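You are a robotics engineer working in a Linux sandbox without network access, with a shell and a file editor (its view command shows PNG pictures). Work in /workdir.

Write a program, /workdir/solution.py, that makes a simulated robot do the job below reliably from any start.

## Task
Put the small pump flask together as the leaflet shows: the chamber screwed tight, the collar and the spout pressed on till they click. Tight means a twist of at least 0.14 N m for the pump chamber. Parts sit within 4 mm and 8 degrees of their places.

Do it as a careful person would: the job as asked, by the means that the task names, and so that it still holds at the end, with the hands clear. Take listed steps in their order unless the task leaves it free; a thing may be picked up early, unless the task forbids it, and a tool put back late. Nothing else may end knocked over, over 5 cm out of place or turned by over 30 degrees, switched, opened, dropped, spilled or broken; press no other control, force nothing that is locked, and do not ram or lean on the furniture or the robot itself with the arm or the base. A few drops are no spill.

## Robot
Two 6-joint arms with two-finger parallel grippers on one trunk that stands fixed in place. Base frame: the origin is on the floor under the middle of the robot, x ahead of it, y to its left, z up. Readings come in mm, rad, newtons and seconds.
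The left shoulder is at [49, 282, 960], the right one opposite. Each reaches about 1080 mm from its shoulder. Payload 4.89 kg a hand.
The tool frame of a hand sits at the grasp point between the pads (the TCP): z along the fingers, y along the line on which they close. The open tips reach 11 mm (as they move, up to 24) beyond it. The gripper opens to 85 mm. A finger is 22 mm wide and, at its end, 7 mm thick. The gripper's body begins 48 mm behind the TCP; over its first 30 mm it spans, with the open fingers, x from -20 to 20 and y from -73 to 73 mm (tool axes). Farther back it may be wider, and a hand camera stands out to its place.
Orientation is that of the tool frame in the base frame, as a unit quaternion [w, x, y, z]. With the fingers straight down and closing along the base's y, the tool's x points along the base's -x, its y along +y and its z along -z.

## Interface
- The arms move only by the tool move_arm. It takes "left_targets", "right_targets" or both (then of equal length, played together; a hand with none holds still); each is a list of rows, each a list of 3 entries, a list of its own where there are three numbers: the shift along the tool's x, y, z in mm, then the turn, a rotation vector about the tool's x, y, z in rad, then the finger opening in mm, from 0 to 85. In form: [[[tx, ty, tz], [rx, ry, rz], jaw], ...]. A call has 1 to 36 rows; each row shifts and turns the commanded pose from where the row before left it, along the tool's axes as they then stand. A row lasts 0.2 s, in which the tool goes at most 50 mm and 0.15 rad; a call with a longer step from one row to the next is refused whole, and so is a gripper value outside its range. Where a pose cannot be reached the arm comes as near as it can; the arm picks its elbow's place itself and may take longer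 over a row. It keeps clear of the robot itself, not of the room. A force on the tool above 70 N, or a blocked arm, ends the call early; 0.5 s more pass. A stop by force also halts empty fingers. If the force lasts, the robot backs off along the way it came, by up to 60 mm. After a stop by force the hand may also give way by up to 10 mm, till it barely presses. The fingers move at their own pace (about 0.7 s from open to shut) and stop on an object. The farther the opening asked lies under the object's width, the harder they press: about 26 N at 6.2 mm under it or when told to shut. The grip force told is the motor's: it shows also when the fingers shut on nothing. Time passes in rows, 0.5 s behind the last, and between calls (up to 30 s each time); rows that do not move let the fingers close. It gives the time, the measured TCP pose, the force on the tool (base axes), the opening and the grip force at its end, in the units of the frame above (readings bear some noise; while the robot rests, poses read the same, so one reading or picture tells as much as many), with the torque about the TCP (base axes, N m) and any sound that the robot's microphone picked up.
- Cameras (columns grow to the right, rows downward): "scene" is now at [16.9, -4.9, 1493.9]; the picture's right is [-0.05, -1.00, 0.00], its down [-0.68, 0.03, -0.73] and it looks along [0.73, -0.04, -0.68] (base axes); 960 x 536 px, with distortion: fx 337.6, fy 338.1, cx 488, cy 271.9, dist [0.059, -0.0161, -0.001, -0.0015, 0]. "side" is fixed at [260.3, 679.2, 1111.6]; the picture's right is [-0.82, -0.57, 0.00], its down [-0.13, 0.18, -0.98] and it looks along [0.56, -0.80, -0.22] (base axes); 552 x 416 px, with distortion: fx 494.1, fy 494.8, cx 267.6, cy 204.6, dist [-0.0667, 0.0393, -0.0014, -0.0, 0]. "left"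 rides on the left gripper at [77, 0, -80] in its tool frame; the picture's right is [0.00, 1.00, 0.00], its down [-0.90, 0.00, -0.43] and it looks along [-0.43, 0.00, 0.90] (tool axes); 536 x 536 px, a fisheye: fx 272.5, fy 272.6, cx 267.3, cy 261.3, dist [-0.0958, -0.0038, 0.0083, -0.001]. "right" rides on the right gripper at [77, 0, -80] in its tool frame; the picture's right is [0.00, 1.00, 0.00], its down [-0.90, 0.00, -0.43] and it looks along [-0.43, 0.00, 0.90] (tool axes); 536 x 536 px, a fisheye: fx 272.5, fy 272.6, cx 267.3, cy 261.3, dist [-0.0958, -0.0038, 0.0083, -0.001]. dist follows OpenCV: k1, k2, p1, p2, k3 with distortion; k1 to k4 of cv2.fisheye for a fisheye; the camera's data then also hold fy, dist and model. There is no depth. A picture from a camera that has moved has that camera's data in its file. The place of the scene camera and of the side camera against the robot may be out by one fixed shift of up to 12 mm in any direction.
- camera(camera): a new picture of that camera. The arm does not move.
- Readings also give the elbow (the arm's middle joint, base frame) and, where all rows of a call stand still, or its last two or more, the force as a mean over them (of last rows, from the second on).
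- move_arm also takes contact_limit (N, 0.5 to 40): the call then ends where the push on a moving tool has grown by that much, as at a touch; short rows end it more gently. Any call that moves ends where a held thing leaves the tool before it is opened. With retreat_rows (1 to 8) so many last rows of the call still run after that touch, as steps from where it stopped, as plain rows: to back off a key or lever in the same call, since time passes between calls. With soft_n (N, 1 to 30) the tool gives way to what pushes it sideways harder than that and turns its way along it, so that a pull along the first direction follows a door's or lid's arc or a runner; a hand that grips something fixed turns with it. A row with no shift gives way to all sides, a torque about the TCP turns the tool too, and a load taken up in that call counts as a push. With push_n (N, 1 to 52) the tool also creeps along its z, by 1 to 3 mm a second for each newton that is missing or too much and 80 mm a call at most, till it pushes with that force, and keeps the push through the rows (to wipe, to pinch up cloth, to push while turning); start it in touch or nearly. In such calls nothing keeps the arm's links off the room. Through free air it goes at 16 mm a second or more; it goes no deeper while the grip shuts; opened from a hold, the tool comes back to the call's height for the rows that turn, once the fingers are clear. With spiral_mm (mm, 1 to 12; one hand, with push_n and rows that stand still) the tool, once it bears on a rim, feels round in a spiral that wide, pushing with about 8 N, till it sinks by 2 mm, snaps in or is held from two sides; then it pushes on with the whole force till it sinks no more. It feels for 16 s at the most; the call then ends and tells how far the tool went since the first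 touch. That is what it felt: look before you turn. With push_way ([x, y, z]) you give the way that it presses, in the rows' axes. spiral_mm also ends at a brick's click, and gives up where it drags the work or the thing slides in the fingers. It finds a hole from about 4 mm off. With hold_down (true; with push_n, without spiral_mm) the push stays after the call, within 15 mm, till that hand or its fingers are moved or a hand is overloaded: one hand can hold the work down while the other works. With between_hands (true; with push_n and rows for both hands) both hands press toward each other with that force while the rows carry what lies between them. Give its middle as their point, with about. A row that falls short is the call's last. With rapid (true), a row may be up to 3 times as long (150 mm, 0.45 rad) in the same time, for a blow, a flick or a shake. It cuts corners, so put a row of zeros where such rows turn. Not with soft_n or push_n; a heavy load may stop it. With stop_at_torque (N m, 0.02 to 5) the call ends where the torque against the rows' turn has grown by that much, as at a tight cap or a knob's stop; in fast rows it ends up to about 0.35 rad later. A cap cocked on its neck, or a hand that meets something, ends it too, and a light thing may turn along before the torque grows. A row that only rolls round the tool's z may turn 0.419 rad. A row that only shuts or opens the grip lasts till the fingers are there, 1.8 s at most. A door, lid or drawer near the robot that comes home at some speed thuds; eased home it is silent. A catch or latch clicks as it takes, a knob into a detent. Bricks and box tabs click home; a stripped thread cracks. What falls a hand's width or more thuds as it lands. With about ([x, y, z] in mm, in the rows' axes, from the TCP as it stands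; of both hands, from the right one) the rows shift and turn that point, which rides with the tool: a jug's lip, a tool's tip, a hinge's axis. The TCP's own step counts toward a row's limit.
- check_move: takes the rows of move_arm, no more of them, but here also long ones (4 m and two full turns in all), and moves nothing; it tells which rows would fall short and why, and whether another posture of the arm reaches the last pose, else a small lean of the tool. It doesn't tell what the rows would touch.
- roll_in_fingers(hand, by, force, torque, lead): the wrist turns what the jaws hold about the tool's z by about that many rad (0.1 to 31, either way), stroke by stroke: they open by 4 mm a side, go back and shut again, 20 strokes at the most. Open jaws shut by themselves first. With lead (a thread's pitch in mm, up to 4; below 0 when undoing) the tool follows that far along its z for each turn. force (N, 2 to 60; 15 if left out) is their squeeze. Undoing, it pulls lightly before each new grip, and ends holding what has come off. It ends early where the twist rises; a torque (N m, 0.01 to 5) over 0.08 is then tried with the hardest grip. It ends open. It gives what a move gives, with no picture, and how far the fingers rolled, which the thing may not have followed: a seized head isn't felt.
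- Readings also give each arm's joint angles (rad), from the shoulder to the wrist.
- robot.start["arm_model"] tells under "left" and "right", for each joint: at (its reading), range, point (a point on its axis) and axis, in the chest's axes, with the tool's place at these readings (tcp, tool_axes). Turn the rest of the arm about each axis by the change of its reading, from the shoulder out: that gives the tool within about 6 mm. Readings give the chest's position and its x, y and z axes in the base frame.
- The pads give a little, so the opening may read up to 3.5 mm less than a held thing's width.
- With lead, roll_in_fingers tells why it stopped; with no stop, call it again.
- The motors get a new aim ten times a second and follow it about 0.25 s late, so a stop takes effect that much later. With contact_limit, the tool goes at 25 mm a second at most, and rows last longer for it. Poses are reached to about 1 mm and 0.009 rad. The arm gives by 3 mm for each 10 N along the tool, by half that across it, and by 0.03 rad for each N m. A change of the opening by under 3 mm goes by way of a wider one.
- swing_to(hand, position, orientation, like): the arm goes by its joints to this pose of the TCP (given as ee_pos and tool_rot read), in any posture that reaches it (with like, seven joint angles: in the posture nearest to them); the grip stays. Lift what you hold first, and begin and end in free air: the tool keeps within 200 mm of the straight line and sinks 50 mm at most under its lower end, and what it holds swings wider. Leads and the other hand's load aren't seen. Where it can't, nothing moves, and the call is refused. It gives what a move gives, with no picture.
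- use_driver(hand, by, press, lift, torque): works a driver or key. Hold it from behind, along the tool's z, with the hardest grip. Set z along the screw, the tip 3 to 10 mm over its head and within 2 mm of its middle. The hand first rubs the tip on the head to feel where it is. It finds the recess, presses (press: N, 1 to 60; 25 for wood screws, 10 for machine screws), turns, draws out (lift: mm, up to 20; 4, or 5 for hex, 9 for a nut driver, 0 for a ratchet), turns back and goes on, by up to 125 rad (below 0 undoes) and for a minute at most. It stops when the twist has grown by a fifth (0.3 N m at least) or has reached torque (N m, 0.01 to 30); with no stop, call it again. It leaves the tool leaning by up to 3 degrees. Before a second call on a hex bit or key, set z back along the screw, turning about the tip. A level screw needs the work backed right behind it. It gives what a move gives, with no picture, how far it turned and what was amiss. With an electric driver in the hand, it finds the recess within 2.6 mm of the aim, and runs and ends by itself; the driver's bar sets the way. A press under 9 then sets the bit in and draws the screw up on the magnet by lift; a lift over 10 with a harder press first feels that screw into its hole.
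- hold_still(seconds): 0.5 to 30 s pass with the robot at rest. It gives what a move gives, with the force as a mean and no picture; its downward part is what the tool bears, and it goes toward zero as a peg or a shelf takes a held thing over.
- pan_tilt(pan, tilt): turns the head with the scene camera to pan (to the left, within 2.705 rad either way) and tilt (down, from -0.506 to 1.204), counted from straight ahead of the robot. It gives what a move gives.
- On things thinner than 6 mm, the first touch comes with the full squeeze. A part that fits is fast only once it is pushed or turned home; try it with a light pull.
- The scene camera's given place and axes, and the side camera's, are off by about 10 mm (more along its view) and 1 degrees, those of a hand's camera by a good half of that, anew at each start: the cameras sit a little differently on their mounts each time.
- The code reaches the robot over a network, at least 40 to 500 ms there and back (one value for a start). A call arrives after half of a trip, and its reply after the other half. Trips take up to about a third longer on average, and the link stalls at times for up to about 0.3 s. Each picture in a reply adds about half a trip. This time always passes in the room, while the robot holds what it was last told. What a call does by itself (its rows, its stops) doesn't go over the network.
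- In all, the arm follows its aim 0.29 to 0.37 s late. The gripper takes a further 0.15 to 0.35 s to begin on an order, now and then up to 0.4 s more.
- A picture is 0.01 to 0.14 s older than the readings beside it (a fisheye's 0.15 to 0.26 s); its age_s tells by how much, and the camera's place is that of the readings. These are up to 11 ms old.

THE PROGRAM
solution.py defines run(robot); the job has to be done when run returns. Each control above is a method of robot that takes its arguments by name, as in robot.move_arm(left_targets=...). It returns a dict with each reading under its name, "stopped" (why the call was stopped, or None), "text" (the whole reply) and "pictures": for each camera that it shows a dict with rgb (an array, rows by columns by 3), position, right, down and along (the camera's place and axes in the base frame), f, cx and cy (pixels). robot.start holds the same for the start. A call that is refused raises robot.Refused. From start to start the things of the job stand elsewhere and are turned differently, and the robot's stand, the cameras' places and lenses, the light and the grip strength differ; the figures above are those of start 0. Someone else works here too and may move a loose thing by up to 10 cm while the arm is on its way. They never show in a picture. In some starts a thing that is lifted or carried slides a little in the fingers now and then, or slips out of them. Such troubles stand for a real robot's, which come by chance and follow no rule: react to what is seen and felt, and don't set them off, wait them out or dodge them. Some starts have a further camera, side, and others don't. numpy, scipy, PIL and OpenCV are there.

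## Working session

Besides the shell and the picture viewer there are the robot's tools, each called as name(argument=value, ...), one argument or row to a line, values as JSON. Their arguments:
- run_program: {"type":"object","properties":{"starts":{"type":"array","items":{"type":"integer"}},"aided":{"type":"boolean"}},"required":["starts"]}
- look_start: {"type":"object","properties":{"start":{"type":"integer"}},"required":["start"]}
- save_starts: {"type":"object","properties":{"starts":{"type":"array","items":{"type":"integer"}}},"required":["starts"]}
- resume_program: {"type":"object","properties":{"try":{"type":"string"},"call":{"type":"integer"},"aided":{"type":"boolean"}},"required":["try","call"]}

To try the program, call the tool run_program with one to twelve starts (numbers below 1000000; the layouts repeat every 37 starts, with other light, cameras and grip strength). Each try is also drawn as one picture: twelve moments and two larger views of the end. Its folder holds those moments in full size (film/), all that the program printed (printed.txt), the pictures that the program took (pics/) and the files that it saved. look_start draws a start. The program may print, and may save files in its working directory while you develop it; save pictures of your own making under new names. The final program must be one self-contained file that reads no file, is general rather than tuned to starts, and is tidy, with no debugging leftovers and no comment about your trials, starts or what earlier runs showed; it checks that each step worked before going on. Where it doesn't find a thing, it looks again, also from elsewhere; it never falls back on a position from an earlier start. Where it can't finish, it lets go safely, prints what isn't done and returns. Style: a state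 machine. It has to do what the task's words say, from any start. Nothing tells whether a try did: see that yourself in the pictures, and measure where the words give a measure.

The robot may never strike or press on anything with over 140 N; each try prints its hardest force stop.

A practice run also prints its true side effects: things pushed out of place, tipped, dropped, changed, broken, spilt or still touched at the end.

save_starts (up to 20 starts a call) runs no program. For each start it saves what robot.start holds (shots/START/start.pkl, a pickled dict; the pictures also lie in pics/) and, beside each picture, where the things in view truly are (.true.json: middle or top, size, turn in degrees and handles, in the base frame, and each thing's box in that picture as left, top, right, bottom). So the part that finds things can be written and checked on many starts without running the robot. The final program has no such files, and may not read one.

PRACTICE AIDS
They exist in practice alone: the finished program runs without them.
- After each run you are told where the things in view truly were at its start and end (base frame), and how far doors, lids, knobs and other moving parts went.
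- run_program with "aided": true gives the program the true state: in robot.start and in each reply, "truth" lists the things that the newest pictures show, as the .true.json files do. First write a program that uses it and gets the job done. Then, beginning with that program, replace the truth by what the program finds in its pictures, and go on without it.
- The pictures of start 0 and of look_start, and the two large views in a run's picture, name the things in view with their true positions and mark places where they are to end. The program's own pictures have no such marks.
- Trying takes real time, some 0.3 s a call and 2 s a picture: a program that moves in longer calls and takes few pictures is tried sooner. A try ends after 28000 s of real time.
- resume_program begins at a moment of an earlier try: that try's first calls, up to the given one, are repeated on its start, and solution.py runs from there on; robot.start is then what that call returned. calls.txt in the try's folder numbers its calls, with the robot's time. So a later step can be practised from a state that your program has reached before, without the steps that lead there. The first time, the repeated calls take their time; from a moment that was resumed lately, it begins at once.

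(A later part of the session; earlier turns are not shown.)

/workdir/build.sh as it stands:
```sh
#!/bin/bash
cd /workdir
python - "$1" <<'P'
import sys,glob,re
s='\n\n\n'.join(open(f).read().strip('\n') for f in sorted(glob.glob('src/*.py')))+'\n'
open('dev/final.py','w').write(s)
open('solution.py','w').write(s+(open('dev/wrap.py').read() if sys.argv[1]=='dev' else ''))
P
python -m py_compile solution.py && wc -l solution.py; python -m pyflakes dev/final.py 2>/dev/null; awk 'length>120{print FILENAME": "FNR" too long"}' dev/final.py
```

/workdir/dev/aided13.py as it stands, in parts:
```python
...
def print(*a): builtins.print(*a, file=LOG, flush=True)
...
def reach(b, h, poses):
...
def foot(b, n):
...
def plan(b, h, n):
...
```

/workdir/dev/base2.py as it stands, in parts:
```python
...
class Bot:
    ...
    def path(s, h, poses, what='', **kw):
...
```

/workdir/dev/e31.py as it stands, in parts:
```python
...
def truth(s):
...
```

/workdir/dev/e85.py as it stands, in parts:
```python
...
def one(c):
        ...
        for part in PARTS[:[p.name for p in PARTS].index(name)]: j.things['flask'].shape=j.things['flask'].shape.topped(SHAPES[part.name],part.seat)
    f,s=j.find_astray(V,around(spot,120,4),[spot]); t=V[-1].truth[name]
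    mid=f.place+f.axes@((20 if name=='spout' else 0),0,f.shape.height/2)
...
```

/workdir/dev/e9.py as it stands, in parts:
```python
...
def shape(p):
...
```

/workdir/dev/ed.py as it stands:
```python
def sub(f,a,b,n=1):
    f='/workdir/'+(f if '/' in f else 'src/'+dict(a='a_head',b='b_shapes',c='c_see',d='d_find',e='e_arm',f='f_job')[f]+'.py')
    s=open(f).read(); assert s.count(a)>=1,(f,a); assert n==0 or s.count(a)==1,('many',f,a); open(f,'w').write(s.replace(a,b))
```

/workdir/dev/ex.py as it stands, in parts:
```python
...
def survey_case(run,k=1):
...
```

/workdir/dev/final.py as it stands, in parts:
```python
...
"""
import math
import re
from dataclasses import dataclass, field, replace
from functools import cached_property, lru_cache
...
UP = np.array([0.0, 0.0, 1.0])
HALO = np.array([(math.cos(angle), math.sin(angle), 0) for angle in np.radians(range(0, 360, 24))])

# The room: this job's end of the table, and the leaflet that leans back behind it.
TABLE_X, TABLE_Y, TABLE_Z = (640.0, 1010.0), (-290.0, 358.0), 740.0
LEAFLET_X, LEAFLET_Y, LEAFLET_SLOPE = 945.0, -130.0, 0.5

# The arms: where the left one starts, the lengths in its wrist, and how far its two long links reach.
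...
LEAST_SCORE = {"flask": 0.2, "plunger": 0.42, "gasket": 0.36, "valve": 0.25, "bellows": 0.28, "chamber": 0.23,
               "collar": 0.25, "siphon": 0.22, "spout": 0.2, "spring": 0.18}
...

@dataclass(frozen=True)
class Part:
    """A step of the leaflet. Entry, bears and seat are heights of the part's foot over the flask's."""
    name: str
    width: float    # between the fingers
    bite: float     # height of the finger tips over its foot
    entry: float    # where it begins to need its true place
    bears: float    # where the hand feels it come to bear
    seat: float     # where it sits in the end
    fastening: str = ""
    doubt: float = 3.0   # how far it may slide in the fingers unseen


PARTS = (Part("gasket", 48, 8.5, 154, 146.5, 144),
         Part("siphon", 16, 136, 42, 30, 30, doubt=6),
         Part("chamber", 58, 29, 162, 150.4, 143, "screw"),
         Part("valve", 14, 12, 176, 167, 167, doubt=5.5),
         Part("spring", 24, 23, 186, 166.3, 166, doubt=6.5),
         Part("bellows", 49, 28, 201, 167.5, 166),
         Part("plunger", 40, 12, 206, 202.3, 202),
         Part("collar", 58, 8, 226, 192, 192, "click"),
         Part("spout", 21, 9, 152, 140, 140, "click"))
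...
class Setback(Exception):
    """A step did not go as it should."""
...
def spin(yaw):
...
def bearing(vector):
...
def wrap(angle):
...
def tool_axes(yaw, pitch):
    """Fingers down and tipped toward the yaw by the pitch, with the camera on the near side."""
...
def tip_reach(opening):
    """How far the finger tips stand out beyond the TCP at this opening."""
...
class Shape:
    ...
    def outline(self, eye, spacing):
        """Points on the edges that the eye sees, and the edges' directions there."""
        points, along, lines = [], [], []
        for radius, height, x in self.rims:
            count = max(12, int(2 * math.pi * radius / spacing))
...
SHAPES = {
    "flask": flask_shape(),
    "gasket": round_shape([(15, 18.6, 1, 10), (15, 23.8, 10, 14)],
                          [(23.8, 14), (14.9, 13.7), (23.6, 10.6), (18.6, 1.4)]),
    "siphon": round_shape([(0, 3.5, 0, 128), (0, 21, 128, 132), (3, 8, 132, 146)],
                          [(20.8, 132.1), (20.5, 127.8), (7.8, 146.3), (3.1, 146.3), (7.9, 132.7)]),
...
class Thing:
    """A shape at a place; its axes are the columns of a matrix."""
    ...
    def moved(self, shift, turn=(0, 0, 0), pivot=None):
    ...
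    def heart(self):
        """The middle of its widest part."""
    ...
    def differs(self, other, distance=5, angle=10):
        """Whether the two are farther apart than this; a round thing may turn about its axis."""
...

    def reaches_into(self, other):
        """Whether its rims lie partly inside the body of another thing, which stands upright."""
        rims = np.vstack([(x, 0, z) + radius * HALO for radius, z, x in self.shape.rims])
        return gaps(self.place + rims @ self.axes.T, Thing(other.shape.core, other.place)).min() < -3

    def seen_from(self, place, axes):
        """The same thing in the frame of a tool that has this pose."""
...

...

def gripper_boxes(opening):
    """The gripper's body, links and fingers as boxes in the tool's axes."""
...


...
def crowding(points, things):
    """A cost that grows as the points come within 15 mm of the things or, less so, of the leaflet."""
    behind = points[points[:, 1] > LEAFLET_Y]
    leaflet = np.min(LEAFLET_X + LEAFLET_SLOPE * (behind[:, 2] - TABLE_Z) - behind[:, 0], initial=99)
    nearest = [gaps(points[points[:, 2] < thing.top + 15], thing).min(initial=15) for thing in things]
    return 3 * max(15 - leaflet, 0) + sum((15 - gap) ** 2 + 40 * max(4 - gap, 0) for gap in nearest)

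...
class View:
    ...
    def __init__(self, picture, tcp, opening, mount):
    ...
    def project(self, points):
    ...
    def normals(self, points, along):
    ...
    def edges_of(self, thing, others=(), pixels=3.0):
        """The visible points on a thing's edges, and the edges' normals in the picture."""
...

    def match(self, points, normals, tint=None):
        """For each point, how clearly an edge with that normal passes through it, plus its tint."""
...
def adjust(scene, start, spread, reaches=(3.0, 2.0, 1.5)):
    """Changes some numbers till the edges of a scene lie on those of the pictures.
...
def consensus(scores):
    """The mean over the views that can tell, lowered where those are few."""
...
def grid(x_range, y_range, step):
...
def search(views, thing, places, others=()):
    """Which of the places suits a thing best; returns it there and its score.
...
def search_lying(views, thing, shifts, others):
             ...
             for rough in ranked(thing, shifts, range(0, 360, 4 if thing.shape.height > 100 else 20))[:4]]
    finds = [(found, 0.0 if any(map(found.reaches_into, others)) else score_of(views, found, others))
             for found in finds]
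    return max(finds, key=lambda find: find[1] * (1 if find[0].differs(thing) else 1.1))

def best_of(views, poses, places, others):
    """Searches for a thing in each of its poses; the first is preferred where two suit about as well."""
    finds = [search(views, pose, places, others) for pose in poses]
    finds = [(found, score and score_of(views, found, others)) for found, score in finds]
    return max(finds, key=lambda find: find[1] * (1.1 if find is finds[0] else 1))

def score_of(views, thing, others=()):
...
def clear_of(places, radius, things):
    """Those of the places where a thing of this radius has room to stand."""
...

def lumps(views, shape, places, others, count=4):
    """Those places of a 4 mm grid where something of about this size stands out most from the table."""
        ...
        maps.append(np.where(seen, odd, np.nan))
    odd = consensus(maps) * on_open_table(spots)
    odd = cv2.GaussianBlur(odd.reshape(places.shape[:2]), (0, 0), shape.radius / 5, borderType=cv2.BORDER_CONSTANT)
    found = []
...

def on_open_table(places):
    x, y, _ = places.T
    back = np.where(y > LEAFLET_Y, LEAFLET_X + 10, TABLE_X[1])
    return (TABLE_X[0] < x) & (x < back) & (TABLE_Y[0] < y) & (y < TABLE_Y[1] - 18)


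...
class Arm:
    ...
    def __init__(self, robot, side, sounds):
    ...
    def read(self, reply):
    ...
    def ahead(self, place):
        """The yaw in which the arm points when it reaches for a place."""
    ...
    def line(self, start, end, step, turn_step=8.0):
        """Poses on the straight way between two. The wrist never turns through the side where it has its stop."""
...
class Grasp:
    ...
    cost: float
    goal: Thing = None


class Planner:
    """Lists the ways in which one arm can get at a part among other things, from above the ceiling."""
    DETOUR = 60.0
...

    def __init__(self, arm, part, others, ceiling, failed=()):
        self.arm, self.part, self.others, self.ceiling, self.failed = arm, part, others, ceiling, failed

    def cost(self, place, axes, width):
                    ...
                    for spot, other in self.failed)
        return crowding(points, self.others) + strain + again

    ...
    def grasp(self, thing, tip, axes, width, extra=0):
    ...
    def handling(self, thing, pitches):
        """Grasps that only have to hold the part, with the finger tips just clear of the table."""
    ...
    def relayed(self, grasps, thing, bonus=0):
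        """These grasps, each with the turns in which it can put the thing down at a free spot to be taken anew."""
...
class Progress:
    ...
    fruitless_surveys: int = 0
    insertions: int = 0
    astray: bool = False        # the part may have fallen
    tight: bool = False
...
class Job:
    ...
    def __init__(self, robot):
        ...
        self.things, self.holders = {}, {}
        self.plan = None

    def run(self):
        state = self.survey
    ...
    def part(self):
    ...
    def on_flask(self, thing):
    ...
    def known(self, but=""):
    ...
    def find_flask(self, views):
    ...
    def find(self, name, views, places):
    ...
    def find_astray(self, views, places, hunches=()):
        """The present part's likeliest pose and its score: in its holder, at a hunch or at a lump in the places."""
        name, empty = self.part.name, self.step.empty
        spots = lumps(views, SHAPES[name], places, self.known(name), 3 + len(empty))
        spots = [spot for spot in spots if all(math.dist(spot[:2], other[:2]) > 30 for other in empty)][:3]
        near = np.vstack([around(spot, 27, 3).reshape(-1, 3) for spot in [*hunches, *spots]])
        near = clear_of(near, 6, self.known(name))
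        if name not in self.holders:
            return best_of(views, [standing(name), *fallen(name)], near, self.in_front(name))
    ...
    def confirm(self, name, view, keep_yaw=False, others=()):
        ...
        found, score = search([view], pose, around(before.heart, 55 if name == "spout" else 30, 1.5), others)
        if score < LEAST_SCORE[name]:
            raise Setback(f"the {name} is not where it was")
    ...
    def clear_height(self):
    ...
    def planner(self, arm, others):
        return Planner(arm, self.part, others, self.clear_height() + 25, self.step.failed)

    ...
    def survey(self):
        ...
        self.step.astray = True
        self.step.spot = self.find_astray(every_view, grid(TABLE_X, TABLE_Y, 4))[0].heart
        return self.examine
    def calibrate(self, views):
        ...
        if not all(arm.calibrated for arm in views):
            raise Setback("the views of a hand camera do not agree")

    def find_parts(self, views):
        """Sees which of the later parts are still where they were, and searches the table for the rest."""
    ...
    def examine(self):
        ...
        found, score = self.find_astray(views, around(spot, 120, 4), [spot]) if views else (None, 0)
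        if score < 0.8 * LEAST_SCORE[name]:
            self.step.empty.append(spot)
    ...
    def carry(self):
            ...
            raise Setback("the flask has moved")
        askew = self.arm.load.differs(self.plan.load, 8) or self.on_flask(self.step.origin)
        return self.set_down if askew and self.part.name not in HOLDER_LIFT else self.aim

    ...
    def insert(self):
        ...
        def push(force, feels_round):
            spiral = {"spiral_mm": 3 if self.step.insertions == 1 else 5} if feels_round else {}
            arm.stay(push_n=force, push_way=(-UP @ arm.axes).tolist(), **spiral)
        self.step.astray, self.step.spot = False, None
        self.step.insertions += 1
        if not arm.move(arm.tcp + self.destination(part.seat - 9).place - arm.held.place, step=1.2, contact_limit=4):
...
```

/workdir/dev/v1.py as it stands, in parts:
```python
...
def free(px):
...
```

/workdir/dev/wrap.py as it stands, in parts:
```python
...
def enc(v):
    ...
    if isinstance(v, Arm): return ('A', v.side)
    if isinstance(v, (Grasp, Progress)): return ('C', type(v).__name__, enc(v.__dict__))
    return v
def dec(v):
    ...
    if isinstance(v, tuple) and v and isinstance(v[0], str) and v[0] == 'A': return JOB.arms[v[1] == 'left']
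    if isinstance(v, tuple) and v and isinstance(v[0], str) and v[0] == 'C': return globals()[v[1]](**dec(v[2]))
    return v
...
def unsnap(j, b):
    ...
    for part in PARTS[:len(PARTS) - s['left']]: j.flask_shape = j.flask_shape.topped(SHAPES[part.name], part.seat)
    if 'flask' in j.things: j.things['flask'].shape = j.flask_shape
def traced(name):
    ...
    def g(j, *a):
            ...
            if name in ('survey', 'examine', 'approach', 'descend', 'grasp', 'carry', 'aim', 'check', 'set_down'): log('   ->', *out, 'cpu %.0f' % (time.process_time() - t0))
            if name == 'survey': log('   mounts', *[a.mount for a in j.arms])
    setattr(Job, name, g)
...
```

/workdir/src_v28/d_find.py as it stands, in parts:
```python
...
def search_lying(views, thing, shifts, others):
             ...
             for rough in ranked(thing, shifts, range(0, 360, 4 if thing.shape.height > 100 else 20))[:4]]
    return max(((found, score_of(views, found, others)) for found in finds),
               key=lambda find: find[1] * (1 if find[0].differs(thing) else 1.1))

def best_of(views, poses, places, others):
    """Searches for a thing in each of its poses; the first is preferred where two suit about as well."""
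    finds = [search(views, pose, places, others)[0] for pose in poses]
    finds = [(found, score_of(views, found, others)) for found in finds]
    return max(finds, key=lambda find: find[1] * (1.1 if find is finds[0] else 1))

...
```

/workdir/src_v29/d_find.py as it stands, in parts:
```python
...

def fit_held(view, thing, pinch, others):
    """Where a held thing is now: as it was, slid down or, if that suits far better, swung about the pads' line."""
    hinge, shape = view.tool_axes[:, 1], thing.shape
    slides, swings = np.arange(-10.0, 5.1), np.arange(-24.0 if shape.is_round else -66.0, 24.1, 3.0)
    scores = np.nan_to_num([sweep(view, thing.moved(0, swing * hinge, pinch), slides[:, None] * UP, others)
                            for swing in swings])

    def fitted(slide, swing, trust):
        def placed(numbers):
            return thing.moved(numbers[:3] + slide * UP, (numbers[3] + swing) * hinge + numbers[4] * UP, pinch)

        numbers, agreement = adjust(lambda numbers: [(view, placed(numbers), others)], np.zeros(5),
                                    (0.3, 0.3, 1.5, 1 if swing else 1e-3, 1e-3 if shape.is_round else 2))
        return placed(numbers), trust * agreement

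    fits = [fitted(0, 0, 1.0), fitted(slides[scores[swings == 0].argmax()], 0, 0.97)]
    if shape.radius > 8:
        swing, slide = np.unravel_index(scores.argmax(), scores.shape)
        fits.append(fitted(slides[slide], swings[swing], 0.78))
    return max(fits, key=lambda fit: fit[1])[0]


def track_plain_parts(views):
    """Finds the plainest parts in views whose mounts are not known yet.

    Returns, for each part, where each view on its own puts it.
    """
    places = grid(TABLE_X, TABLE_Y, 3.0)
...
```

```bash
cd /workdir && export OMP_NUM_THREADS=1 && PYTHONPATH=dev python - <<'P'
from ed import sub
sub('a', '''import math
import re
''', '''import copy
import math
import re
''')
sub('a', '''# The room: this job's end of the table, and the leaflet that leans back behind it.
TABLE_X, TABLE_Y, TABLE_Z = (640.0, 1010.0), (-290.0, 358.0), 740.0
LEAFLET_X, LEAFLET_Y, LEAFLET_SLOPE = 945.0, -130.0, 0.5
''', '''# The room: this job's end of the table, as far as things are laid out on it and as far as the arms reach.
TABLE_X, TABLE_Y, TABLE_Z = (640.0, 1010.0), (-290.0, 358.0), 740.0
WITHIN_REACH_X = (640.0, 1100.0)
''')
sub('b', '''def gripper_boxes(opening):''', '''@dataclass
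class Leaflet:
    """The leaflet, by the middle of its foot. It leans back along its own x."""
    place: np.ndarray
    axes: np.ndarray
    HALF_WIDTH, SLOPE = 211.0, 0.33

    def gaps(self, points):
        """How far each point stays before or beside it."""
        back, aside, height = ((points - self.place) @ self.axes).T
        return np.maximum(self.SLOPE * height.clip(0) - back, np.abs(aside) - self.HALF_WIDTH)

    def outline(self):
        """Points on its foot and the lower part of its sides, and the edges' directions there."""
        corners = np.array([(self.SLOPE * height, side * self.HALF_WIDTH, height)
                            for side, height in ((-1, 160), (-1, 0), (1, 0), (1, 160))]) @ self.axes.T
        points = self.place + np.linspace(corners[:-1], corners[1:], 14).reshape(-1, 3)
        return points, np.tile(np.diff(corners, axis=0), (14, 1)) / 100


def gripper_boxes(opening):''')
sub('b', '''    """A cost that grows as the points come within 15 mm of the things or, less so, of the leaflet."""
    behind = points[points[:, 1] > LEAFLET_Y]
    leaflet = np.min(LEAFLET_X + LEAFLET_SLOPE * (behind[:, 2] - TABLE_Z) - behind[:, 0], initial=99)
''', '''    """A cost that grows as the points come within 15 mm of the things."""
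''')
sub('b', '''    return 3 * max(15 - leaflet, 0) + sum(''', '''    return sum(''')
sub('c', '''    def match(self, points, normals, tint=None):''', '''    def without(self, things):
        """The same picture with the edges of these things wiped out."""
        kept = np.ones(self.free.shape, np.float32)
        for thing in things:
            points, _ = self.edges_of(thing, [other for other in things if other is not thing], 1.5)
            for pixel in np.rint(self.project(points)).astype(int).tolist():
                cv2.circle(kept, pixel, 3, 0, -1)
        view = copy.copy(self)
        view.edge_maps = self.edge_maps * kept.ravel()
        vars(view).pop("clutter", None)
        return view

    def match(self, points, normals, tint=None):''')
sub('d', '''def lumps(views, shape, places, others, count=4):''', '''def lumps(views, shape, places, others, leaflet, count):''')
sub('d', '''    odd = consensus(maps) * on_open_table(spots)
''', '''    odd = consensus(maps) * on_open_table(spots, leaflet, 12)
''')
sub('d', '''def on_open_table(places):
    x, y, _ = places.T
    back = np.where(y > LEAFLET_Y, LEAFLET_X + 10, TABLE_X[1])
    return (TABLE_X[0] < x) & (x < back) & (TABLE_Y[0] < y) & (y < TABLE_Y[1] - 18)
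''', '''def on_open_table(places, leaflet, margin):
    """Which of the places are within reach, and this far from the table's edges and the leaflet."""
    (near, far), (right, left), (x, y, _) = WITHIN_REACH_X, TABLE_Y, places.T
    return np.min([x - near, far - x, y - right, left - 8 - y, leaflet.gaps(places)], 0) > margin


def find_leaflet(views):
    shifts, finds = np.float32(grid((-70, 80), (-130, 130), 2.5).reshape(-1, 1, 3)), []
    for yaw in range(-12, 13):
        leaflet = Leaflet(np.array([970, 110, TABLE_Z]), spin(yaw))
        points, along = leaflet.outline()
        scores = sum(view.match(np.float32(points) + shifts, view.normals(points, along)).mean(1) for view in views)
        finds.append((replace(leaflet, place=leaflet.place + shifts[scores.argmax(), 0]), scores.max()))
    return max(finds, key=lambda find: find[1])[0]
''')
sub('e', '''    def __init__(self, arm, part, others, ceiling, failed=()):
        self.arm, self.part, self.others, self.ceiling, self.failed = arm, part, others, ceiling, failed
''', '''    def __init__(self, arm, part, others, leaflet, ceiling, failed):
        self.arm, self.part, self.others, self.leaflet = arm, part, others, leaflet
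        self.ceiling, self.failed = ceiling, failed
''')
sub('e', '''        return crowding(points, self.others) + strain + again''', '''        return crowding(points, self.others) + 8 * max(15 - self.leaflet.gaps(points).min(), 0) + strain + again''')
sub('f', '''        self.plan = None

''', '''        self.leaflet = self.plan = None

''')
sub('f', '''        name, empty = self.part.name, self.step.empty
        spots = lumps(views, SHAPES[name], places, self.known(name), 3 + len(empty))
''', '''        name, empty = self.part.name, self.step.empty
        views = [view.without(self.known(name)) for view in views]
        spots = lumps(views, SHAPES[name], places, self.known(name), self.leaflet, 3 + len(empty))
''')
sub('f', '''        near = clear_of(near, 6, self.known(name))
''', '''        near = clear_of(near[on_open_table(near, self.leaflet, -5)], 6, self.known(name))
''')
sub('f', '''Planner(arm, self.part, others, self.clear_height() + 25, self.step.failed)''', '''Planner(arm, self.part, others, self.leaflet, self.clear_height() + 25, self.step.failed)''')
sub('f', '''self.find_astray(every_view, grid(TABLE_X, TABLE_Y, 4))''', '''self.find_astray(every_view, grid(WITHIN_REACH_X, TABLE_Y, 4))''')
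sub('f', '''            raise Setback("the views of a hand camera do not agree")
''', '''            raise Setback("the views of a hand camera do not agree")
        self.leaflet = find_leaflet(every_view)
''')
P
time python dev/e85.py new 2>&1 | sed 's/np.float64//g; s/[()]//g' | head -9; python - <<'P'
import pickle
a,b=[pickle.load(open('/tmp/e85_'+k,'rb')) for k in('old','new')]
for x,y in zip(a,b):
    if x[5]<130 and (abs(x[4]-y[4])>3 or x[7]!=y[7] or y[3]<x[3]-.05): print(x,y[3:])
P
```

```text
multiprocessing.pool.RemoteTraceback: 
"""
Traceback most recent call last:
    result = True, func*args, **kwds
                    ~~~~^^^^^^^^^^^^^^^
    return listmap*args
  File "/workdir/dev/e85.py", line 29, in one
real	1m39.485s
user	2m52.182s
sys	0m1.871s
Traceback (most recent call last):
  File "<stdin>", line 2, in <module>
FileNotFoundError: [Errno 2] No such file or directory: '/tmp/e85_new'
```

```bash
cd /workdir && export OMP_NUM_THREADS=1 && sed -i 's/    f,s=j.find_astray(V,around(spot,120,4),\[spot\]); t=/    try: f,s=j.find_astray(V,around(spot,120,4),[spot])\n    except Exception:\n        import traceback; print(run,k,traceback.format_exc()[-500:],file=sys.stderr); return\n    t=/' dev/e85.py && python dev/e85.py new 2>/tmp/err | sed 's/np.float64//g; s/[()]//g' | head -9; head -20 /tmp/err; cat > dev/e86.py <<'P'
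import pickle,sys
a,b=[{r[:2]:r for r in pickle.load(open('/tmp/e85_'+k,'rb'))} for k in sys.argv[1:]]
for k,x in a.items():
    y=b.get(k)
    if y and x[5]<130 and (abs(x[4]-y[4])>3 or x[7]!=y[7] or y[3]<x[3]-.05): print(*x,'|',*y[3:])
P
python dev/e86.py old new
```

```text
gasket true [0.59, 0.61] false []
siphon true [0.32, 0.32, 0.36, 0.42, 0.54, 0.59] false [0.4, 0.45]
chamber true [0.46, 0.5, 0.5, 0.51] false []
valve true [0.61] false [0.62, 0.63, 0.66, 0.78]
spring true [0.33, 0.34, 0.36, 0.4, 0.42, 0.42, 0.46, 0.47] false [0.24, 0.31, 0.4, 0.44]
bellows true [0.38, 0.39, 0.42, 0.51, 0.55, 0.57, 0.57] false [0.4, 0.42, 0.47, 0.49]
plunger true [0.71, 0.75, 0.77, 0.77, 0.78, 0.78, 0.78, 0.79, 0.79, 0.8, 0.81, 0.81] false [0.57, 0.57, 0.6, 0.68, 0.87]
collar true [0.37, 0.4, 0.41, 0.41, 0.41, 0.41, 0.42, 0.43, 0.45, 0.55] false [0.1, 0.11, 0.12, 0.13, 0.13, 0.13, 0.13, 0.14, 0.15, 0.15, 0.15, 0.16, 0.16]
spout true [0.31, 0.4, 0.42, 0.42, 0.42, 0.43, 0.45, 0.5] false [0.3, 0.3, 0.31, 0.34, 0.41, 0.43, 0.45]
023_start87 22 n find_astray
  File "c_see", line 81, in without
  File "c_see", line 59, in edges_of
  File "b_shapes", line 140, in outline
  File "b_shapes", line 79, in outline
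    return _nx.concatenate(arrs, 0, dtype=dtype, casting=casting)
           ~~~~~~~~~~~~~~~^^^^^^^^^^^^^^^^^^^^^^^^^^^^^^^^^^^^^^^
ValueError: need at least one array to concatenate

023_start87 26 n find_astray
  File "c_see", line 81, in without
  File "c_see", line 59, in edges_of
  File "b_shapes", line 140, in outline
  File "b_shapes", line 79, in outline
    return _nx.concatenate(arrs, 0, dtype=dtype, casting=casting)
           ~~~~~~~~~~~~~~~^^^^^^^^^^^^^^^^^^^^^^^^^^^^^^^^^^^^^^^
ValueError: need at least one array to concatenate

023_start93 102 collar 0.49 1 28 180 180 | 0.42 1 28 180 180
```

```bash
cd /workdir && export OMP_NUM_THREADS=1 && PYTHONPATH=dev python - <<'P'
from ed import sub
sub('b', '''        points, along, lines = [], [], []
''', '''        points, along, lines = [np.zeros((0, 3))], [np.zeros((0, 3))], []
''')
sub('b', '''    def reaches_into(self, other):
        """Whether its rims lie partly inside the body of another thing, which stands upright."""
        rims = np.vstack([(x, 0, z) + radius * HALO for radius, z, x in self.shape.rims])
        return gaps(self.place + rims @ self.axes.T, Thing(other.shape.core, other.place)).min() < -3

''', '')
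sub('d', '''    finds = [(found, 0.0 if any(map(found.reaches_into, others)) else score_of(views, found, others))
             for found in finds]
    return max(finds, key=lambda find: find[1] * (1 if find[0].differs(thing) else 1.1))''', '''    return max(((found, score_of(views, found, others)) for found in finds),
               key=lambda find: find[1] * (1 if find[0].differs(thing) else 1.1))''')
sub('d', '''    finds = [search(views, pose, places, others) for pose in poses]
    finds = [(found, score and score_of(views, found, others)) for found, score in finds]
''', '''    finds = [search(views, pose, places, others)[0] for pose in poses]
    finds = [(found, score_of(views, found, others)) for found in finds]
''')
P
python dev/e85.py new2 2>/tmp/err | sed 's/np.float64//g; s/[()]//g' | head -9; head -20 /tmp/err; python dev/e86.py old new2
```

```text
gasket true [0.59, 0.61, 0.64, 0.69] false []
siphon true [0.25, 0.32, 0.32, 0.36, 0.42, 0.54, 0.59, 0.6] false [0.4, 0.45]
chamber true [0.46, 0.46, 0.46, 0.49, 0.5, 0.5, 0.5, 0.51, 0.51, 0.51, 0.51, 0.55] false []
valve true [0.61] false [0.62, 0.63, 0.66, 0.78]
spring true [0.33, 0.34, 0.36, 0.4, 0.42, 0.42, 0.46, 0.47] false [0.24, 0.31, 0.4, 0.44]
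bellows true [0.38, 0.39, 0.42, 0.51, 0.55, 0.57, 0.57] false [0.4, 0.42, 0.47, 0.49]
plunger true [0.71, 0.75, 0.77, 0.77, 0.78, 0.78, 0.78, 0.79, 0.79, 0.8, 0.81, 0.81] false [0.57, 0.57, 0.6, 0.68, 0.87]
collar true [0.37, 0.4, 0.41, 0.41, 0.41, 0.41, 0.42, 0.43, 0.45, 0.55] false [0.1, 0.13, 0.14, 0.15, 0.16, 0.16, 0.17, 0.18, 0.18, 0.22, 0.22, 0.23, 0.23]
spout true [0.31, 0.4, 0.42, 0.42, 0.42, 0.43, 0.45, 0.5] false [0.3, 0.3, 0.31, 0.34, 0.41, 0.43, 0.45]
023_start93 102 collar 0.49 1 28 180 180 | 0.42 1 28 180 180
```

```bash
cd /workdir && export OMP_NUM_THREADS=1 && PYTHONPATH=dev python - <<'P'
from ed import sub
sub('b', '''    def seen_from(self, place, axes):''', '''    def reaches_into(self, other):
        """Whether its rims lie partly inside the body of another thing, which stands upright."""
        rims = np.vstack([(x, 0, z) + radius * HALO for radius, z, x in self.shape.rims])
        return gaps(self.place + rims @ self.axes.T, Thing(other.shape.core, other.place)).min() < -3

    def seen_from(self, place, axes):''')
sub('d', '''    return max(((found, score_of(views, found, others)) for found in finds),
               key=lambda find: find[1] * (1 if find[0].differs(thing) else 1.1))''', '''    finds = [(found, 0.0 if any(map(found.reaches_into, others)) else score_of(views, found, others))
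             for found in finds]
    return max(finds, key=lambda find: find[1] * (1 if find[0].differs(thing) else 1.1))''')
sub('d', '''    finds = [search(views, pose, places, others)[0] for pose in poses]
    finds = [(found, score_of(views, found, others)) for found in finds]
''', '''    finds = [search(views, pose, places, others) for pose in poses]
    finds = [(found, score and score_of(views, found, others)) for found, score in finds]
''')
sub('f', 'if score < 0.8 * LEAST_SCORE[name]:', 'if score < LEAST_SCORE[name]:')
P
cat > dev/e87.py <<'P'
exec(open('/workdir/dev/ex.py').read())
import itertools, multiprocessing
def cases():
    for d in sorted(glob.glob('runs/0*')):
        run=d[5:]
        if run<sys.argv[1]: continue
        cnt={}
        for key,g in itertools.groupby(sorted(glob.glob(f'{d}/*.pkl')),key=lambda f:os.path.basename(f)[4:-4]):
            g=list(g); k=int(os.path.basename(g[0])[:3])
            if key.endswith('survey') and len(g)==8 and k>1:
                cnt[key]=cnt.get(key,0)+1
                if cnt[key]<=2: yield run,k
def one(c):
    run,k=c
    try: l=find_leaflet(survey_case(run)[1]); j,V,name=survey_case(run,k)
    except Exception as e: return
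    j.leaflet=l; j.step.astray=True; j.find_flask(V); j.find_parts(V); t=V[-1].truth[name]; t0=time.time()
    P=grid(WITHIN_REACH_X, TABLE_Y, 4)
    L=lumps([v.without(j.known(name)) for v in V],SHAPES[name],P,j.known(name),l,8)
    f,s=j.find_astray(V,P)
    print(run,k,name,'%.2f'%s,round(math.dist(f.heart[:2],t['centre'][:2])),t['centre'],t['tilt'],[round(math.dist(x[:2],t['centre'][:2])) for x in L],'%.0fs'%(time.time()-t0),flush=True)
with multiprocessing.Pool(2) as p: p.map(one,list(cases()),1)
P
time python dev/e87.py 023
```

```text
023_start93 171 siphon 0.35 57 [784.0, 94.0, 753.0] 82 [45, 149, 184, 42, 150, 174, 29, 9] 8s
024_start93 53 spout 0.42 21 [694.0, 80.0, 751.0] 0 [35, 156, 259, 22, 179, 137, 347, 130] 10s
027_start111 41 spring 0.29 0 [727.0, -160.0, 757.0] 0 [4, 131, 251, 104, 63, 161, 265, 154] 4s
027_start111 76 spout 0.34 21 [716.0, -47.0, 751.0] 0 [31, 76, 22, 272, 87, 156, 68, 297] 15s
027_start112 73 spout 0.35 21 [789.0, -37.0, 751.0] 0 [29, 13, 46, 212, 35, 79, 246, 109] 14s
027_start114 23 chamber 0.42 1 [840.0, 184.0, 764.0] 0 [7, 36, 269, 40, 42, 30, 271, 254] 3s
027_start112 83 spout 0.34 21 [789.0, -37.0, 751.0] 0 [29, 23, 52, 212, 19, 85, 246, 107] 14s
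027_start115 35 spring 0.34 0 [754.0, -49.0, 757.0] 0 [2, 62, 141, 255, 282, 74, 145, 37] 4s
027_start44 48 plunger 0.50 0 [821.0, -238.0, 752.0] 0 [4, 35, 33, 40, 39, 32, 355, 226] 3s
028_start121 66 collar 0.16 950 [-76.0, -455.0, 11.0] 180 [955, 972, 945, 1007, 934, 1131, 919, 993] 4s
028_start121 78 collar 0.14 941 [-76.0, -455.0, 11.0] 180 [959, 983, 949, 1017, 946, 987, 923, 997] 3s
028_start125 43 spring 0.30 2 [757.0, -135.0, 757.0] 0 [3, 86, 245, 75, 167, 71, 271, 110] 3s
028_start126 23 chamber 0.46 1 [801.0, 107.0, 764.0] 0 [9, 204, 44, 27, 169, 239, 321, 32] 3s
029_start149 23 chamber 0.36 0 [906.0, 117.0, 764.0] 0 [12, 26, 36, 47, 31, 47, 40, 197] 3s
029_start154 11 gasket 0.67 0 [688.0, 38.0, 747.0] 0 [8, 166, 347, 29, 43, 380, 131, 202] 2s
029_start155 82 collar 0.12 393 [492.0, -162.0, 11.0] 180 [387, 415, 367, 380, 531, 444, 410, 352] 4s
029_start155 94 collar 0.11 382 [492.0, -162.0, 11.0] 180 [389, 418, 373, 383, 352, 413, 425, 453] 4s
029_start157 43 spring 0.26 1 [771.0, -45.0, 757.0] 0 [5, 70, 121, 247, 281, 53, 102, 146] 4s
029_start158 63 collar 0.26 1 [1002.0, -137.0, 751.0] 180 [9, 32, 208, 35, 45, 42, 27, 173] 3s
029_start158 72 collar 0.14 221 [1002.0, -137.0, 751.0] 180 [208, 173, 137, 240, 17, 200, 154, 240] 3s
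real	2m15.707s
user	4m19.771s
sys	0m3.193s
```

```bash
cd /workdir && export OMP_NUM_THREADS=1 && PYTHONPATH=dev python - <<'P'
from ed import sub
sub('a', '(730, 170, 960, 30, 0), (780, 260, 960, -40, 10)))', '(730, 170, 960, 30, 0), (930, 220, 1000, 0, 40)))')
sub('e', '''        sides = [[(spot + height * UP, tool_axes(self.arm.ahead(spot) + middle + turn, 20))
                  for height in heights for turn in (-30, 0, 30)] for middle in (-80, 0, 80)]
''', '''        sides = [[(spot + height * UP, tool_axes(self.arm.ahead(spot) + middle + turn, pitch))
                  for height in heights for turn in (-30, 0, 30) for pitch in (20, 45)] for middle in (-80, 0, 80)]
''')
sub('e', 'self.relayed(self.handling(thing, (0, 20)), thing)', 'self.relayed(self.handling(thing, (0, 20, 45)), thing)')
sub('e', 'self.grasp(thing, tip, axes, max(span)))', 'self.grasp(thing, tip, axes, max(span), max(pitch - 20, 0)))')
P
awk '/== approach spout/{c++} c>=1' runs/029_start153/log.txt | head -24 | cut -c1-200; cat > dev/e88.py <<'P'
exec(open('/workdir/dev/ex.py').read())
ims=[]
for f in sys.argv[1:]:
    p=load(f); v=view_of(f,p['mount']); n=os.path.basename(f).split('_')[1]
    t=Thing(SHAPES[n],*(p['held'] or p['things'].get(n) or (true_thing(v.truth,n).place,true_thing(v.truth,n).axes)))
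    print(f,v.truth[n]['centre'],v.truth[n]['yaw'],v.truth[n]['tilt'])
    ims.append(draw(v,[t],zoom=1.6,size=260,at=v.project(t.place+t.axes@(20,0,10))))
while len(ims)%3: ims.append(ims[0]*0)
cv2.imwrite('v/a.png',np.vstack([np.hstack(ims[i:i+3]) for i in range(0,len(ims),3)]))
P
python dev/e88.py runs/029_start153/07[1-6]_*.pkl
```

```text
== approach spout @313
  #314 [675] r 2r  [808.7, 3.3, 1023.1] y30 p21 F [-0.8  0.   0.3] Tz 0.01 w 66.4  
  #315 [679] r 16r  [598.3, -330.7, 1059.9] y0 p10 F [-0.3 -0.5 -0.2] Tz -0.01 w 66.4  
   plan left [692.1  30.7 770.8] y-84 p40 cost 58
  #317 [684] l 18r  [692.6, 30.0, 1023.9] y-84 p40 F [-0.  -0.6  0.1] Tz -0.01 w 35.5  
  #318 pic 071_spout_approach
     seek spout 0.51 [693.7  14.  740. ] y96 
   -> flask err [-0.4 -0.4  0. ] y-0 spout err [-0.4  0.3  0. ] y-0 cpu 1
== descend spout @318
  #319 [692] l 36r contact [692.4, 31.1, 845.7] y-84 p40 F [-1.   0.3 -0.1] Tz 0.02 w 35.5  
  #320 [694] l 6r contact [691.9, 30.8, 825.2] y-84 p40 F [ 0.2 -0.2  0. ] Tz 0.0 w 35.5  
  #321 pic 072_spout_descend
     seek spout 0.49 [693.9  14.3 740. ] y96 
   -> flask err [-0.4 -0.4  0. ] y-0 spout err [-0.6  0.6  0. ] y-0 cpu 1
== grasp spout @321
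  #322 [698] l 7r contact [692.0, 30.5, 801.7] y-84 p40 F [ 0.   0.1 -0.5] Tz -0.01 w 35.5  
  #323 [701] l 13r contact [691.8, 31.1, 771.1] y-84 p40 F [-0.3  0.2  0.2] Tz 0.01 w 35.5  
  #324 [703] l 3r  [691.9, 31.1, 771.2] y-84 p40 F [0.1 0.1 0.1] Tz -0.01 w 21.0  
  #325 pic 073_spout_grasp
  #326 [705] l 7r  [692.1, 31.1, 785.6] y-84 p40 F [-0.  -0.1 -0.3] Tz 0.02 w 21.0  
  #327 [707] l 5r  [691.1, 31.1, 831.1] y-84 p40 F [-0.6 -0.9 -0.6] Tz -0.02 w 21.0  
   -> flask err [-0.4 -0.4  0. ] y-0 spout err [-1.   1.4 -0.1] y-2 cpu 0
== carry spout @327
  #329 [710] l 11r  [691.7, 32.6, 1033.6] y-84 p40 F [ 0.9  0.6 -1.2] Tz -0.02 w 21.0  
runs/029_start153/071_spout_approach.pkl [692.0, 34.0, 751.0] -174.0 0
runs/029_start153/072_spout_descend.pkl [692.0, 34.0, 751.0] -174.0 0
runs/029_start153/073_spout_grasp.pkl [692.0, 34.0, 751.0] -174.0 0
runs/029_start153/074_spout_carry.pkl [748.0, -25.0, 1014.0] -89.0 3
runs/029_start153/075_spout_aim.pkl [751.0, 10.0, 905.0] -88.0 10
runs/029_start153/076_spout_carry.pkl [748.0, -26.0, 1015.0] -90.0 2
```

View /workdir/v/a.png

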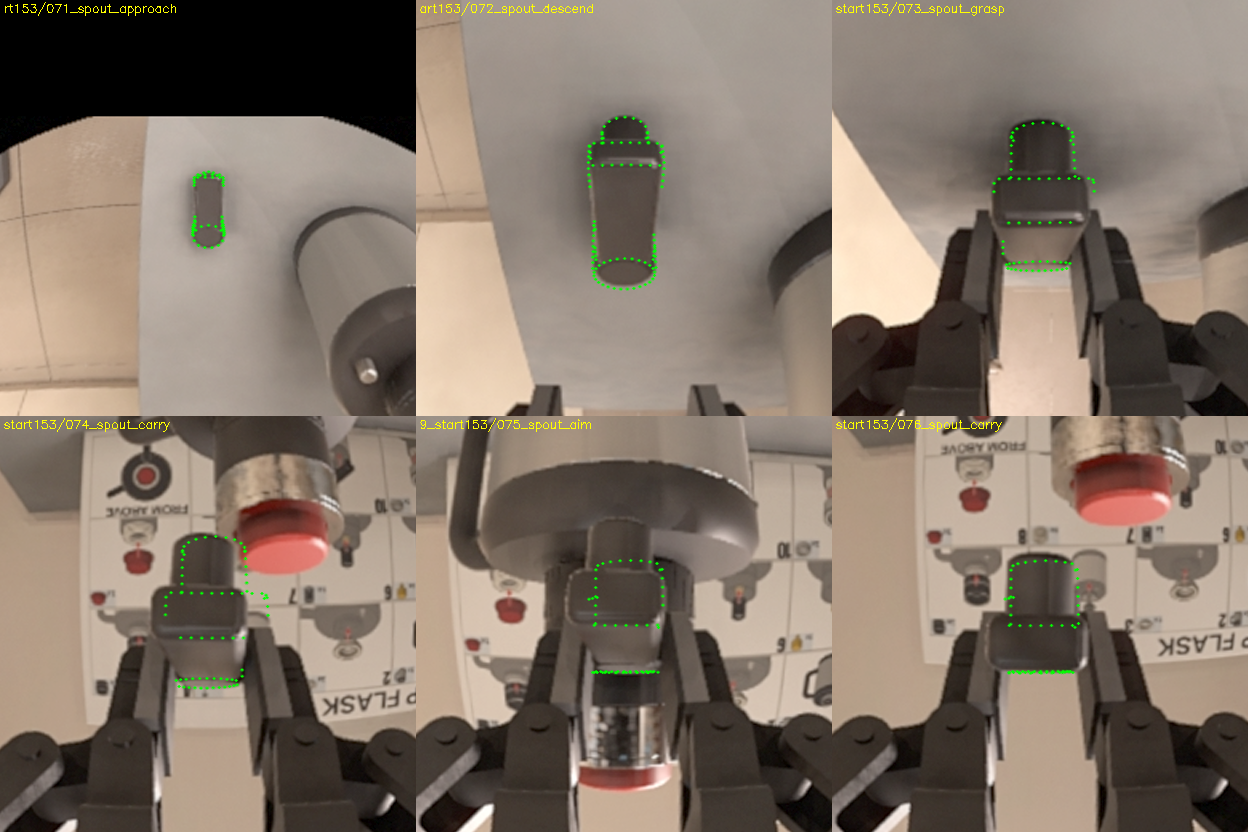

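```bash
cd /workdir && export OMP_NUM_THREADS=1 && cat dev/e71.py | head -40; PYTHONPATH=dev python - <<'P'
from ed import sub
s=open('src/d_find.py').read()
old=s[s.index('def fit_held'):s.index('def track_plain_parts')]
sub('d', old, '''def fit_held(view, thing, pinch, others):
    """Where a held thing is now: as it was, slid a little or, if that suits far better, swung about the pads' line."""
    hinge, shape = view.tool_axes[:, 1], thing.shape
    slides = np.arange(-10.0, 5.1)[:, None] * UP
    swings, skews = (range(-24, 25, 3), [0]) if shape.is_round else (range(-66, 25, 3), range(-5, 6))

    def likeliest(swings):
        poses = [thing.moved(0, swing * hinge + skew * UP, pinch) for swing in swings for skew in skews]
        scores = np.nan_to_num([sweep(view, pose, slides, others) for pose in poses])
        pose, slide = np.unravel_index(scores.argmax(), scores.shape)
        return poses[pose].moved(slides[slide])

    def fitted(pose, trust, swing=1e-3):
        def placed(numbers):
            return pose.moved(numbers[:3], numbers[3] * hinge + numbers[4] * UP, pinch)

        numbers, agreement = adjust(lambda numbers: [(view, placed(numbers), others)], np.zeros(5),
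                                    (0.3, 0.3, 1.5, swing, 1e-3 if shape.is_round else 2))
        return placed(numbers), trust * agreement

    fits = [fitted(thing, 1.0), fitted(likeliest([0]), 0.97)]
    if shape.radius > 8:
        fits.append(fitted(likeliest(swings), 0.78, swing=1))
    return max(fits, key=lambda fit: fit[1])[0]


''')
P
```

```text
# benchmark of fit_held
import sys; sys.path.insert(0,'/workdir/dev')
exec(open('/workdir/dev/lib.py').read())
from multiprocessing import Pool
if len(sys.argv)>2: exec(open(sys.argv[2]).read())
CH=[(0,0),(3,0),(6,2),(9,0),(3,10),(3,-12)]
def one(f):
    p=load(f)
    if p.get('held') is None or not p.get('truth'): return None
    n=os.path.basename(f).split('_')[1]
    if n not in p['truth'] or n not in NAMES: return None
    v=view_of(f,p['mount']); k=[q.name for q in PARTS].index(n); part=PARTS[k]
    held=Thing(SHAPES[n],*p['held']); t=true_thing(v.truth,n)
    if v.truth[n]['tilt']>1 or np.linalg.norm(t.place-held.place)>3 or held.axes[2,2]<0.9994: return None
    fs=SHAPES['flask']
    for q in PARTS[:k]: fs=fs.topped(SHAPES[q.name],q.seat)
    flask=Thing(fs,*p['things']['flask'])
    pinch=v.tcp+(tip_reach(part.width)-6)*v.tool_axes[:,2]; out=[]
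    for sl,sw in CH:
        prior=held.moved(sl*UP,sw*v.tool_axes[:,1],pinch-sl*UP)
        r=fit_held(v,prior,pinch,[flask]) if fit_held.__code__.co_argcount>3 else fit_held(v,prior,pinch)
        h=128 if n=='siphon' else 0
        d=r.place+h*r.axes[:,2]-(held.place+h*held.axes[:,2]+t.place+h*UP)/2
        out.append((math.hypot(*d[:2]),d[2],math.degrees(math.acos(min(1,r.axes[2,2])))))
    return f,n,np.array(out)
NAMES=[q.name for q in PARTS] if sys.argv[1]=='all' else sys.argv[1].split(',')
fs=sorted(glob.glob('/workdir/runs/0[12][0-9]_*/*_aim.pkl')+glob.glob('/workdir/runs/0[12][0-9]_*/*_carry.pkl'))
fs=[f for f in fs if os.path.basename(f).split('_')[1] in NAMES]
with Pool(2) as P: R=[r for r in P.map(one,fs) if r]
for n in NAMES:
    rs=[r for r in R if r[1]==n]; E=np.array([r[2] for r in rs]); bad=(E[...,0]>2.5)|(abs(E[...,1])>2.2)|(E[...,2]>6)
    print('%-8s'%n,len(rs),'bad',bad.sum(0),'side',np.median(E[...,0],0).round(1),'z',np.median(E[...,1],0).round(1),'tilt95',np.percentile(E[...,2],95,axis=0).round(0))
    for r,b in zip(rs,bad):
        if b[0]: print('     ',r[0][14:],r[2][0])
```

```bash
cd /workdir && export OMP_NUM_THREADS=1 && python - <<'P'
s=open('/workdir/src_v29/d_find.py').read()
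open('/tmp/oldfit.py','w').write(s[s.index('def fit_held'):s.index('def track_plain_parts')])
P
sed -i 's/CH=\[(0,0),(3,0),(6,2),(9,0),(3,10),(3,-12)\]/CH=[(0,0),(6,2),(3,-12)]/' dev/e71.py; time python dev/e71.py spout /tmp/oldfit.py; time python dev/e71.py spout; cat > dev/e89.py <<'P'
exec(open('/workdir/dev/ex.py').read())
for f in sorted(glob.glob('runs/029_start153/07[4-9]_spout_[ca][ai]*.pkl')):
    p=load(f); v=view_of(f,p['mount']); held=Thing(SHAPES['spout'],*p['held']); t=true_thing(v.truth,'spout')
    r=fit_held(v,held,v.tcp+(tip_reach(21)-6)*v.tool_axes[:,2],[])
    print(f,r.place-t.place,round(wrap(r.yaw-t.yaw)),round(math.degrees(math.acos(r.axes[2,2]))),v.truth['spout']['tilt'])
P
python dev/e89.py
```

```text
spout    92 bad [ 0  9 40] side [0.4 0.6 0.8] z [ 0.1 -0.8  0.5] tilt95 [ 0.  2. 12.]
spout    92 bad [ 0  5 40] side [0.5 0.6 0.8] z [ 0.1 -0.5  0.5] tilt95 [ 0.  2. 12.]
runs/029_start153/074_spout_carry.pkl [-1.7  -1.48  0.47] -2 0 3
runs/029_start153/075_spout_aim.pkl [-2.42 -2.62 10.62] -5 0 10
runs/029_start153/076_spout_carry.pkl [-1.9  -1.92  1.07] -3 0 2
runs/029_start153/077_spout_carry.pkl [-1.31 -1.98  0.68] -2 0 2
runs/029_start153/078_spout_aim.pkl [-1.59 -1.69  1.09] -2 0 2
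real	0m14.805s
user	0m26.542s
sys	0m1.160s

real	1m47.771s
user	3m23.024s
sys	0m1.189s
```

```bash
cd /workdir && export OMP_NUM_THREADS=1 && python - <<'P'
s=open('/workdir/src/d_find.py').read()
f=s[s.index('def fit_held'):s.index('def track_plain_parts')]
# variant: skew found without swing first, then finer swings
g=f.replace('''    swings, skews = (range(-24, 25, 3), [0]) if shape.is_round else (range(-66, 25, 3), range(-5, 6))
''','''    swings, skews = (range(-24, 25, 3), [0]) if shape.is_round else (range(-66, 25, 2), range(-4, 5, 2))
''')
open('/tmp/v1.py','w').write(g)
open('/tmp/v2.py','w').write(g.replace('0.78','0.9'))
P
time python dev/e71.py spout /tmp/v1.py;  python dev/e71.py spout /tmp/v2.py
```

```text
spout    92 bad [ 0  6 41] side [0.5 0.6 0.8] z [ 0.1 -0.5  0.4] tilt95 [ 0.  2. 12.]
spout    92 bad [ 2  9 24] side [0.5 0.5 0.6] z [ 0.1 -0.   0.3] tilt95 [ 1.  6. 12.]
      027_start116/077_spout_carry.pkl [  4.09 -11.49  13.18]
      027_start116/078_spout_aim.pkl [  4.21 -11.48  12.23]
real	1m22.872s
user	2m36.169s
sys	0m1.352s
```

```bash
cd /workdir && export OMP_NUM_THREADS=1 && cat res.sh && PYTHONPATH=dev python - <<'P'
from ed import sub
sub('e', '''    goal: Thing = None


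class Planner''', '''    goal: Thing = None
    insertions: int = 0


class Planner''')
sub('f', '''    insertions: int = 0
''', '')
sub('f', '''3 if self.step.insertions == 1 else 5}''', '''5 if self.plan.insertions > 1 else 3}''')
sub('f', '''        self.step.insertions += 1''', '''        self.plan.insertions += 1''')
sub('f', '''        askew = self.arm.load.differs(self.plan.load, 8) or self.on_flask(self.step.origin)
''', '''        askew = self.arm.load.differs(self.plan.load, 8) or self.on_flask(self.step.origin) or self.plan.insertions > 1
''')
s=open('dev/wrap.py').read()
s=s.replace("isinstance(v, (Grasp, Progress))","isinstance(v, (Grasp, Progress, Leaflet))")
s=s.replace("return globals()[v[1]](**dec(v[2]))","return globals()[v[1]](**{k: x for k, x in dec(v[2]).items() if k in globals()[v[1]].__dataclass_fields__})")
s=s.replace("    if 'flask' in j.things: j.things['flask'].shape","    j.leaflet = j.leaflet or Leaflet(np.array([955, 112, 740.]), spin(7))\n    if 'flask' in j.things: j.things['flask'].shape")
s=s.replace("log('   mounts', *[a.mount for a in j.arms])","log('   mounts', *[a.mount for a in j.arms], 'leaflet', j.leaflet and (j.leaflet.place, round(bearing(j.leaflet.axes[:, 0]))))")
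open('dev/wrap.py','w').write(s)
P
./res.sh 029_start158 279 survey
```

```text
#!/bin/bash
# res.sh RUN CALL STATE [STOP_AT]
cd /workdir; ./build.sh dev
python - "$@" <<'P'
import sys,pickle
run,call,state=sys.argv[1:4]
b=pickle.load(open(f'runs/{run}/snaps.pickle','rb'))[int(call),state]
open('solution.py','a').write(f'\nRESUME = {(state,b)!r}\n'+(f'STOP_AT = {sys.argv[4]!r}\n' if len(sys.argv)>4 else ''))
P
1716 solution.py
```

resume_program(
  try="029_start158",
  call=279,
  aided=true,
)

```text
start 158: the program crashed; ended at 685 s after 31 calls; force stops 0; side effects: none; picture: runs/030_start158/film.png
truly, at the start (base frame, mm): small pump flask middle [843.0, -8.0, 817.0], turned -87.0 degrees; neck gasket middle [723.0, 119.0, 747.0], turned -120.0 degrees; short siphon middle [834.0, 253.0, 827.0], turned -122.0 degrees; air valve middle [740.0, 208.0, 756.0], turned -124.0 degrees; pump spring middle [710.0, -151.0, 757.0], turned -91.0 degrees; pump bellows middle [793.0, -135.0, 760.0], turned -99.0 degrees; red plunger middle [769.0, -234.0, 752.0], turned -119.0 degrees; pump chamber middle [863.0, 129.0, 764.0], turned -106.0 degrees; top collar middle [860.0, -225.0, 751.0], turned -88.0 degrees; flask spout middle [716.0, -16.0, 751.0], turned -153.0 degrees; wooden valve holder middle [740.0, 208.0, 748.0], turned -124.0 degrees
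truly, at the end (base frame, mm): small pump flask middle [842.0, -6.0, 817.0], turned -90.0 degrees; neck gasket middle [842.0, 12.0, 891.0], turned -127.0 degrees; short siphon middle [841.0, 12.0, 843.0], turned -139.0 degrees; air valve middle [841.0, 13.0, 916.0], turned -133.0 degrees; pump spring middle [841.0, 12.0, 924.0], turned -83.0 degrees; pump bellows middle [842.0, 12.0, 926.0], turned -92.0 degrees; red plunger middle [842.0, 12.0, 954.0], turned -105.0 degrees; pump chamber middle [841.0, 13.0, 907.0], turned 94.0 degrees; top collar middle [1002.0, -137.0, 751.0], turned -106.0 degrees; flask spout middle [716.0, -16.0, 751.0], turned -153.0 degrees; flask leaflet middle [1034.0, 119.0, 883.0], turned -83.0 degrees; wooden valve holder middle [740.0, 209.0, 748.0], turned -124.0 degrees; new seal middle [780.0, 440.0, 744.0], turned 180.0 degrees; wooden siphon holder middle [834.0, 253.0, 770.0], turned -122.0 degrees; black thumb nut middle [745.0, 530.0, 747.0], turned 180.0 degrees
Traceback (most recent call last):
  File "solution.py", line 1715, in run
    try: p.job.run()
         ~~~~~~~~~^^
  File "solution.py", line 1134, in run
    state = state()
  File "solution.py", line 1676, in g
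    try: return f(j, *a)
                ~^^^^^^^
  File "solution.py", line 1401, in approach
    thing, self.plan = self.things[name], self.choose_grasp()
                                          ~~~~~~~~~~~~~~~~~^^
  File "solution.py", line 1699, in choose
    g = _choose(j); place, axes = g.load.tool_for(j.things[j.part.name])
  File "solution.py", line 1282, in choose_grasp
    grasps = [grasp for arm in self.arms for grasp in self.planner(arm, others).grasps(thing)
                                                      ~~~~~~~~~~~~~~~~~~~~~~~~~~~~~~~~^^^^^^^
  File "solution.py", line 1029, in grasps
    grasps = self.relayed(self.handling(thing, (0, 20, 45)), thing)
                          ~~~~~~~~~~~~~^^^^^^^^^^^^^^^^^^^^
  File "solution.py", line 1058, in handling
    grasps.append(self.grasp(thing, tip, axes, max(span), max(pitch - 20, 0)))
                                                              ^^^^^
NameError: name 'pitch' is not defined. Did you mean: 'pinch'?
```

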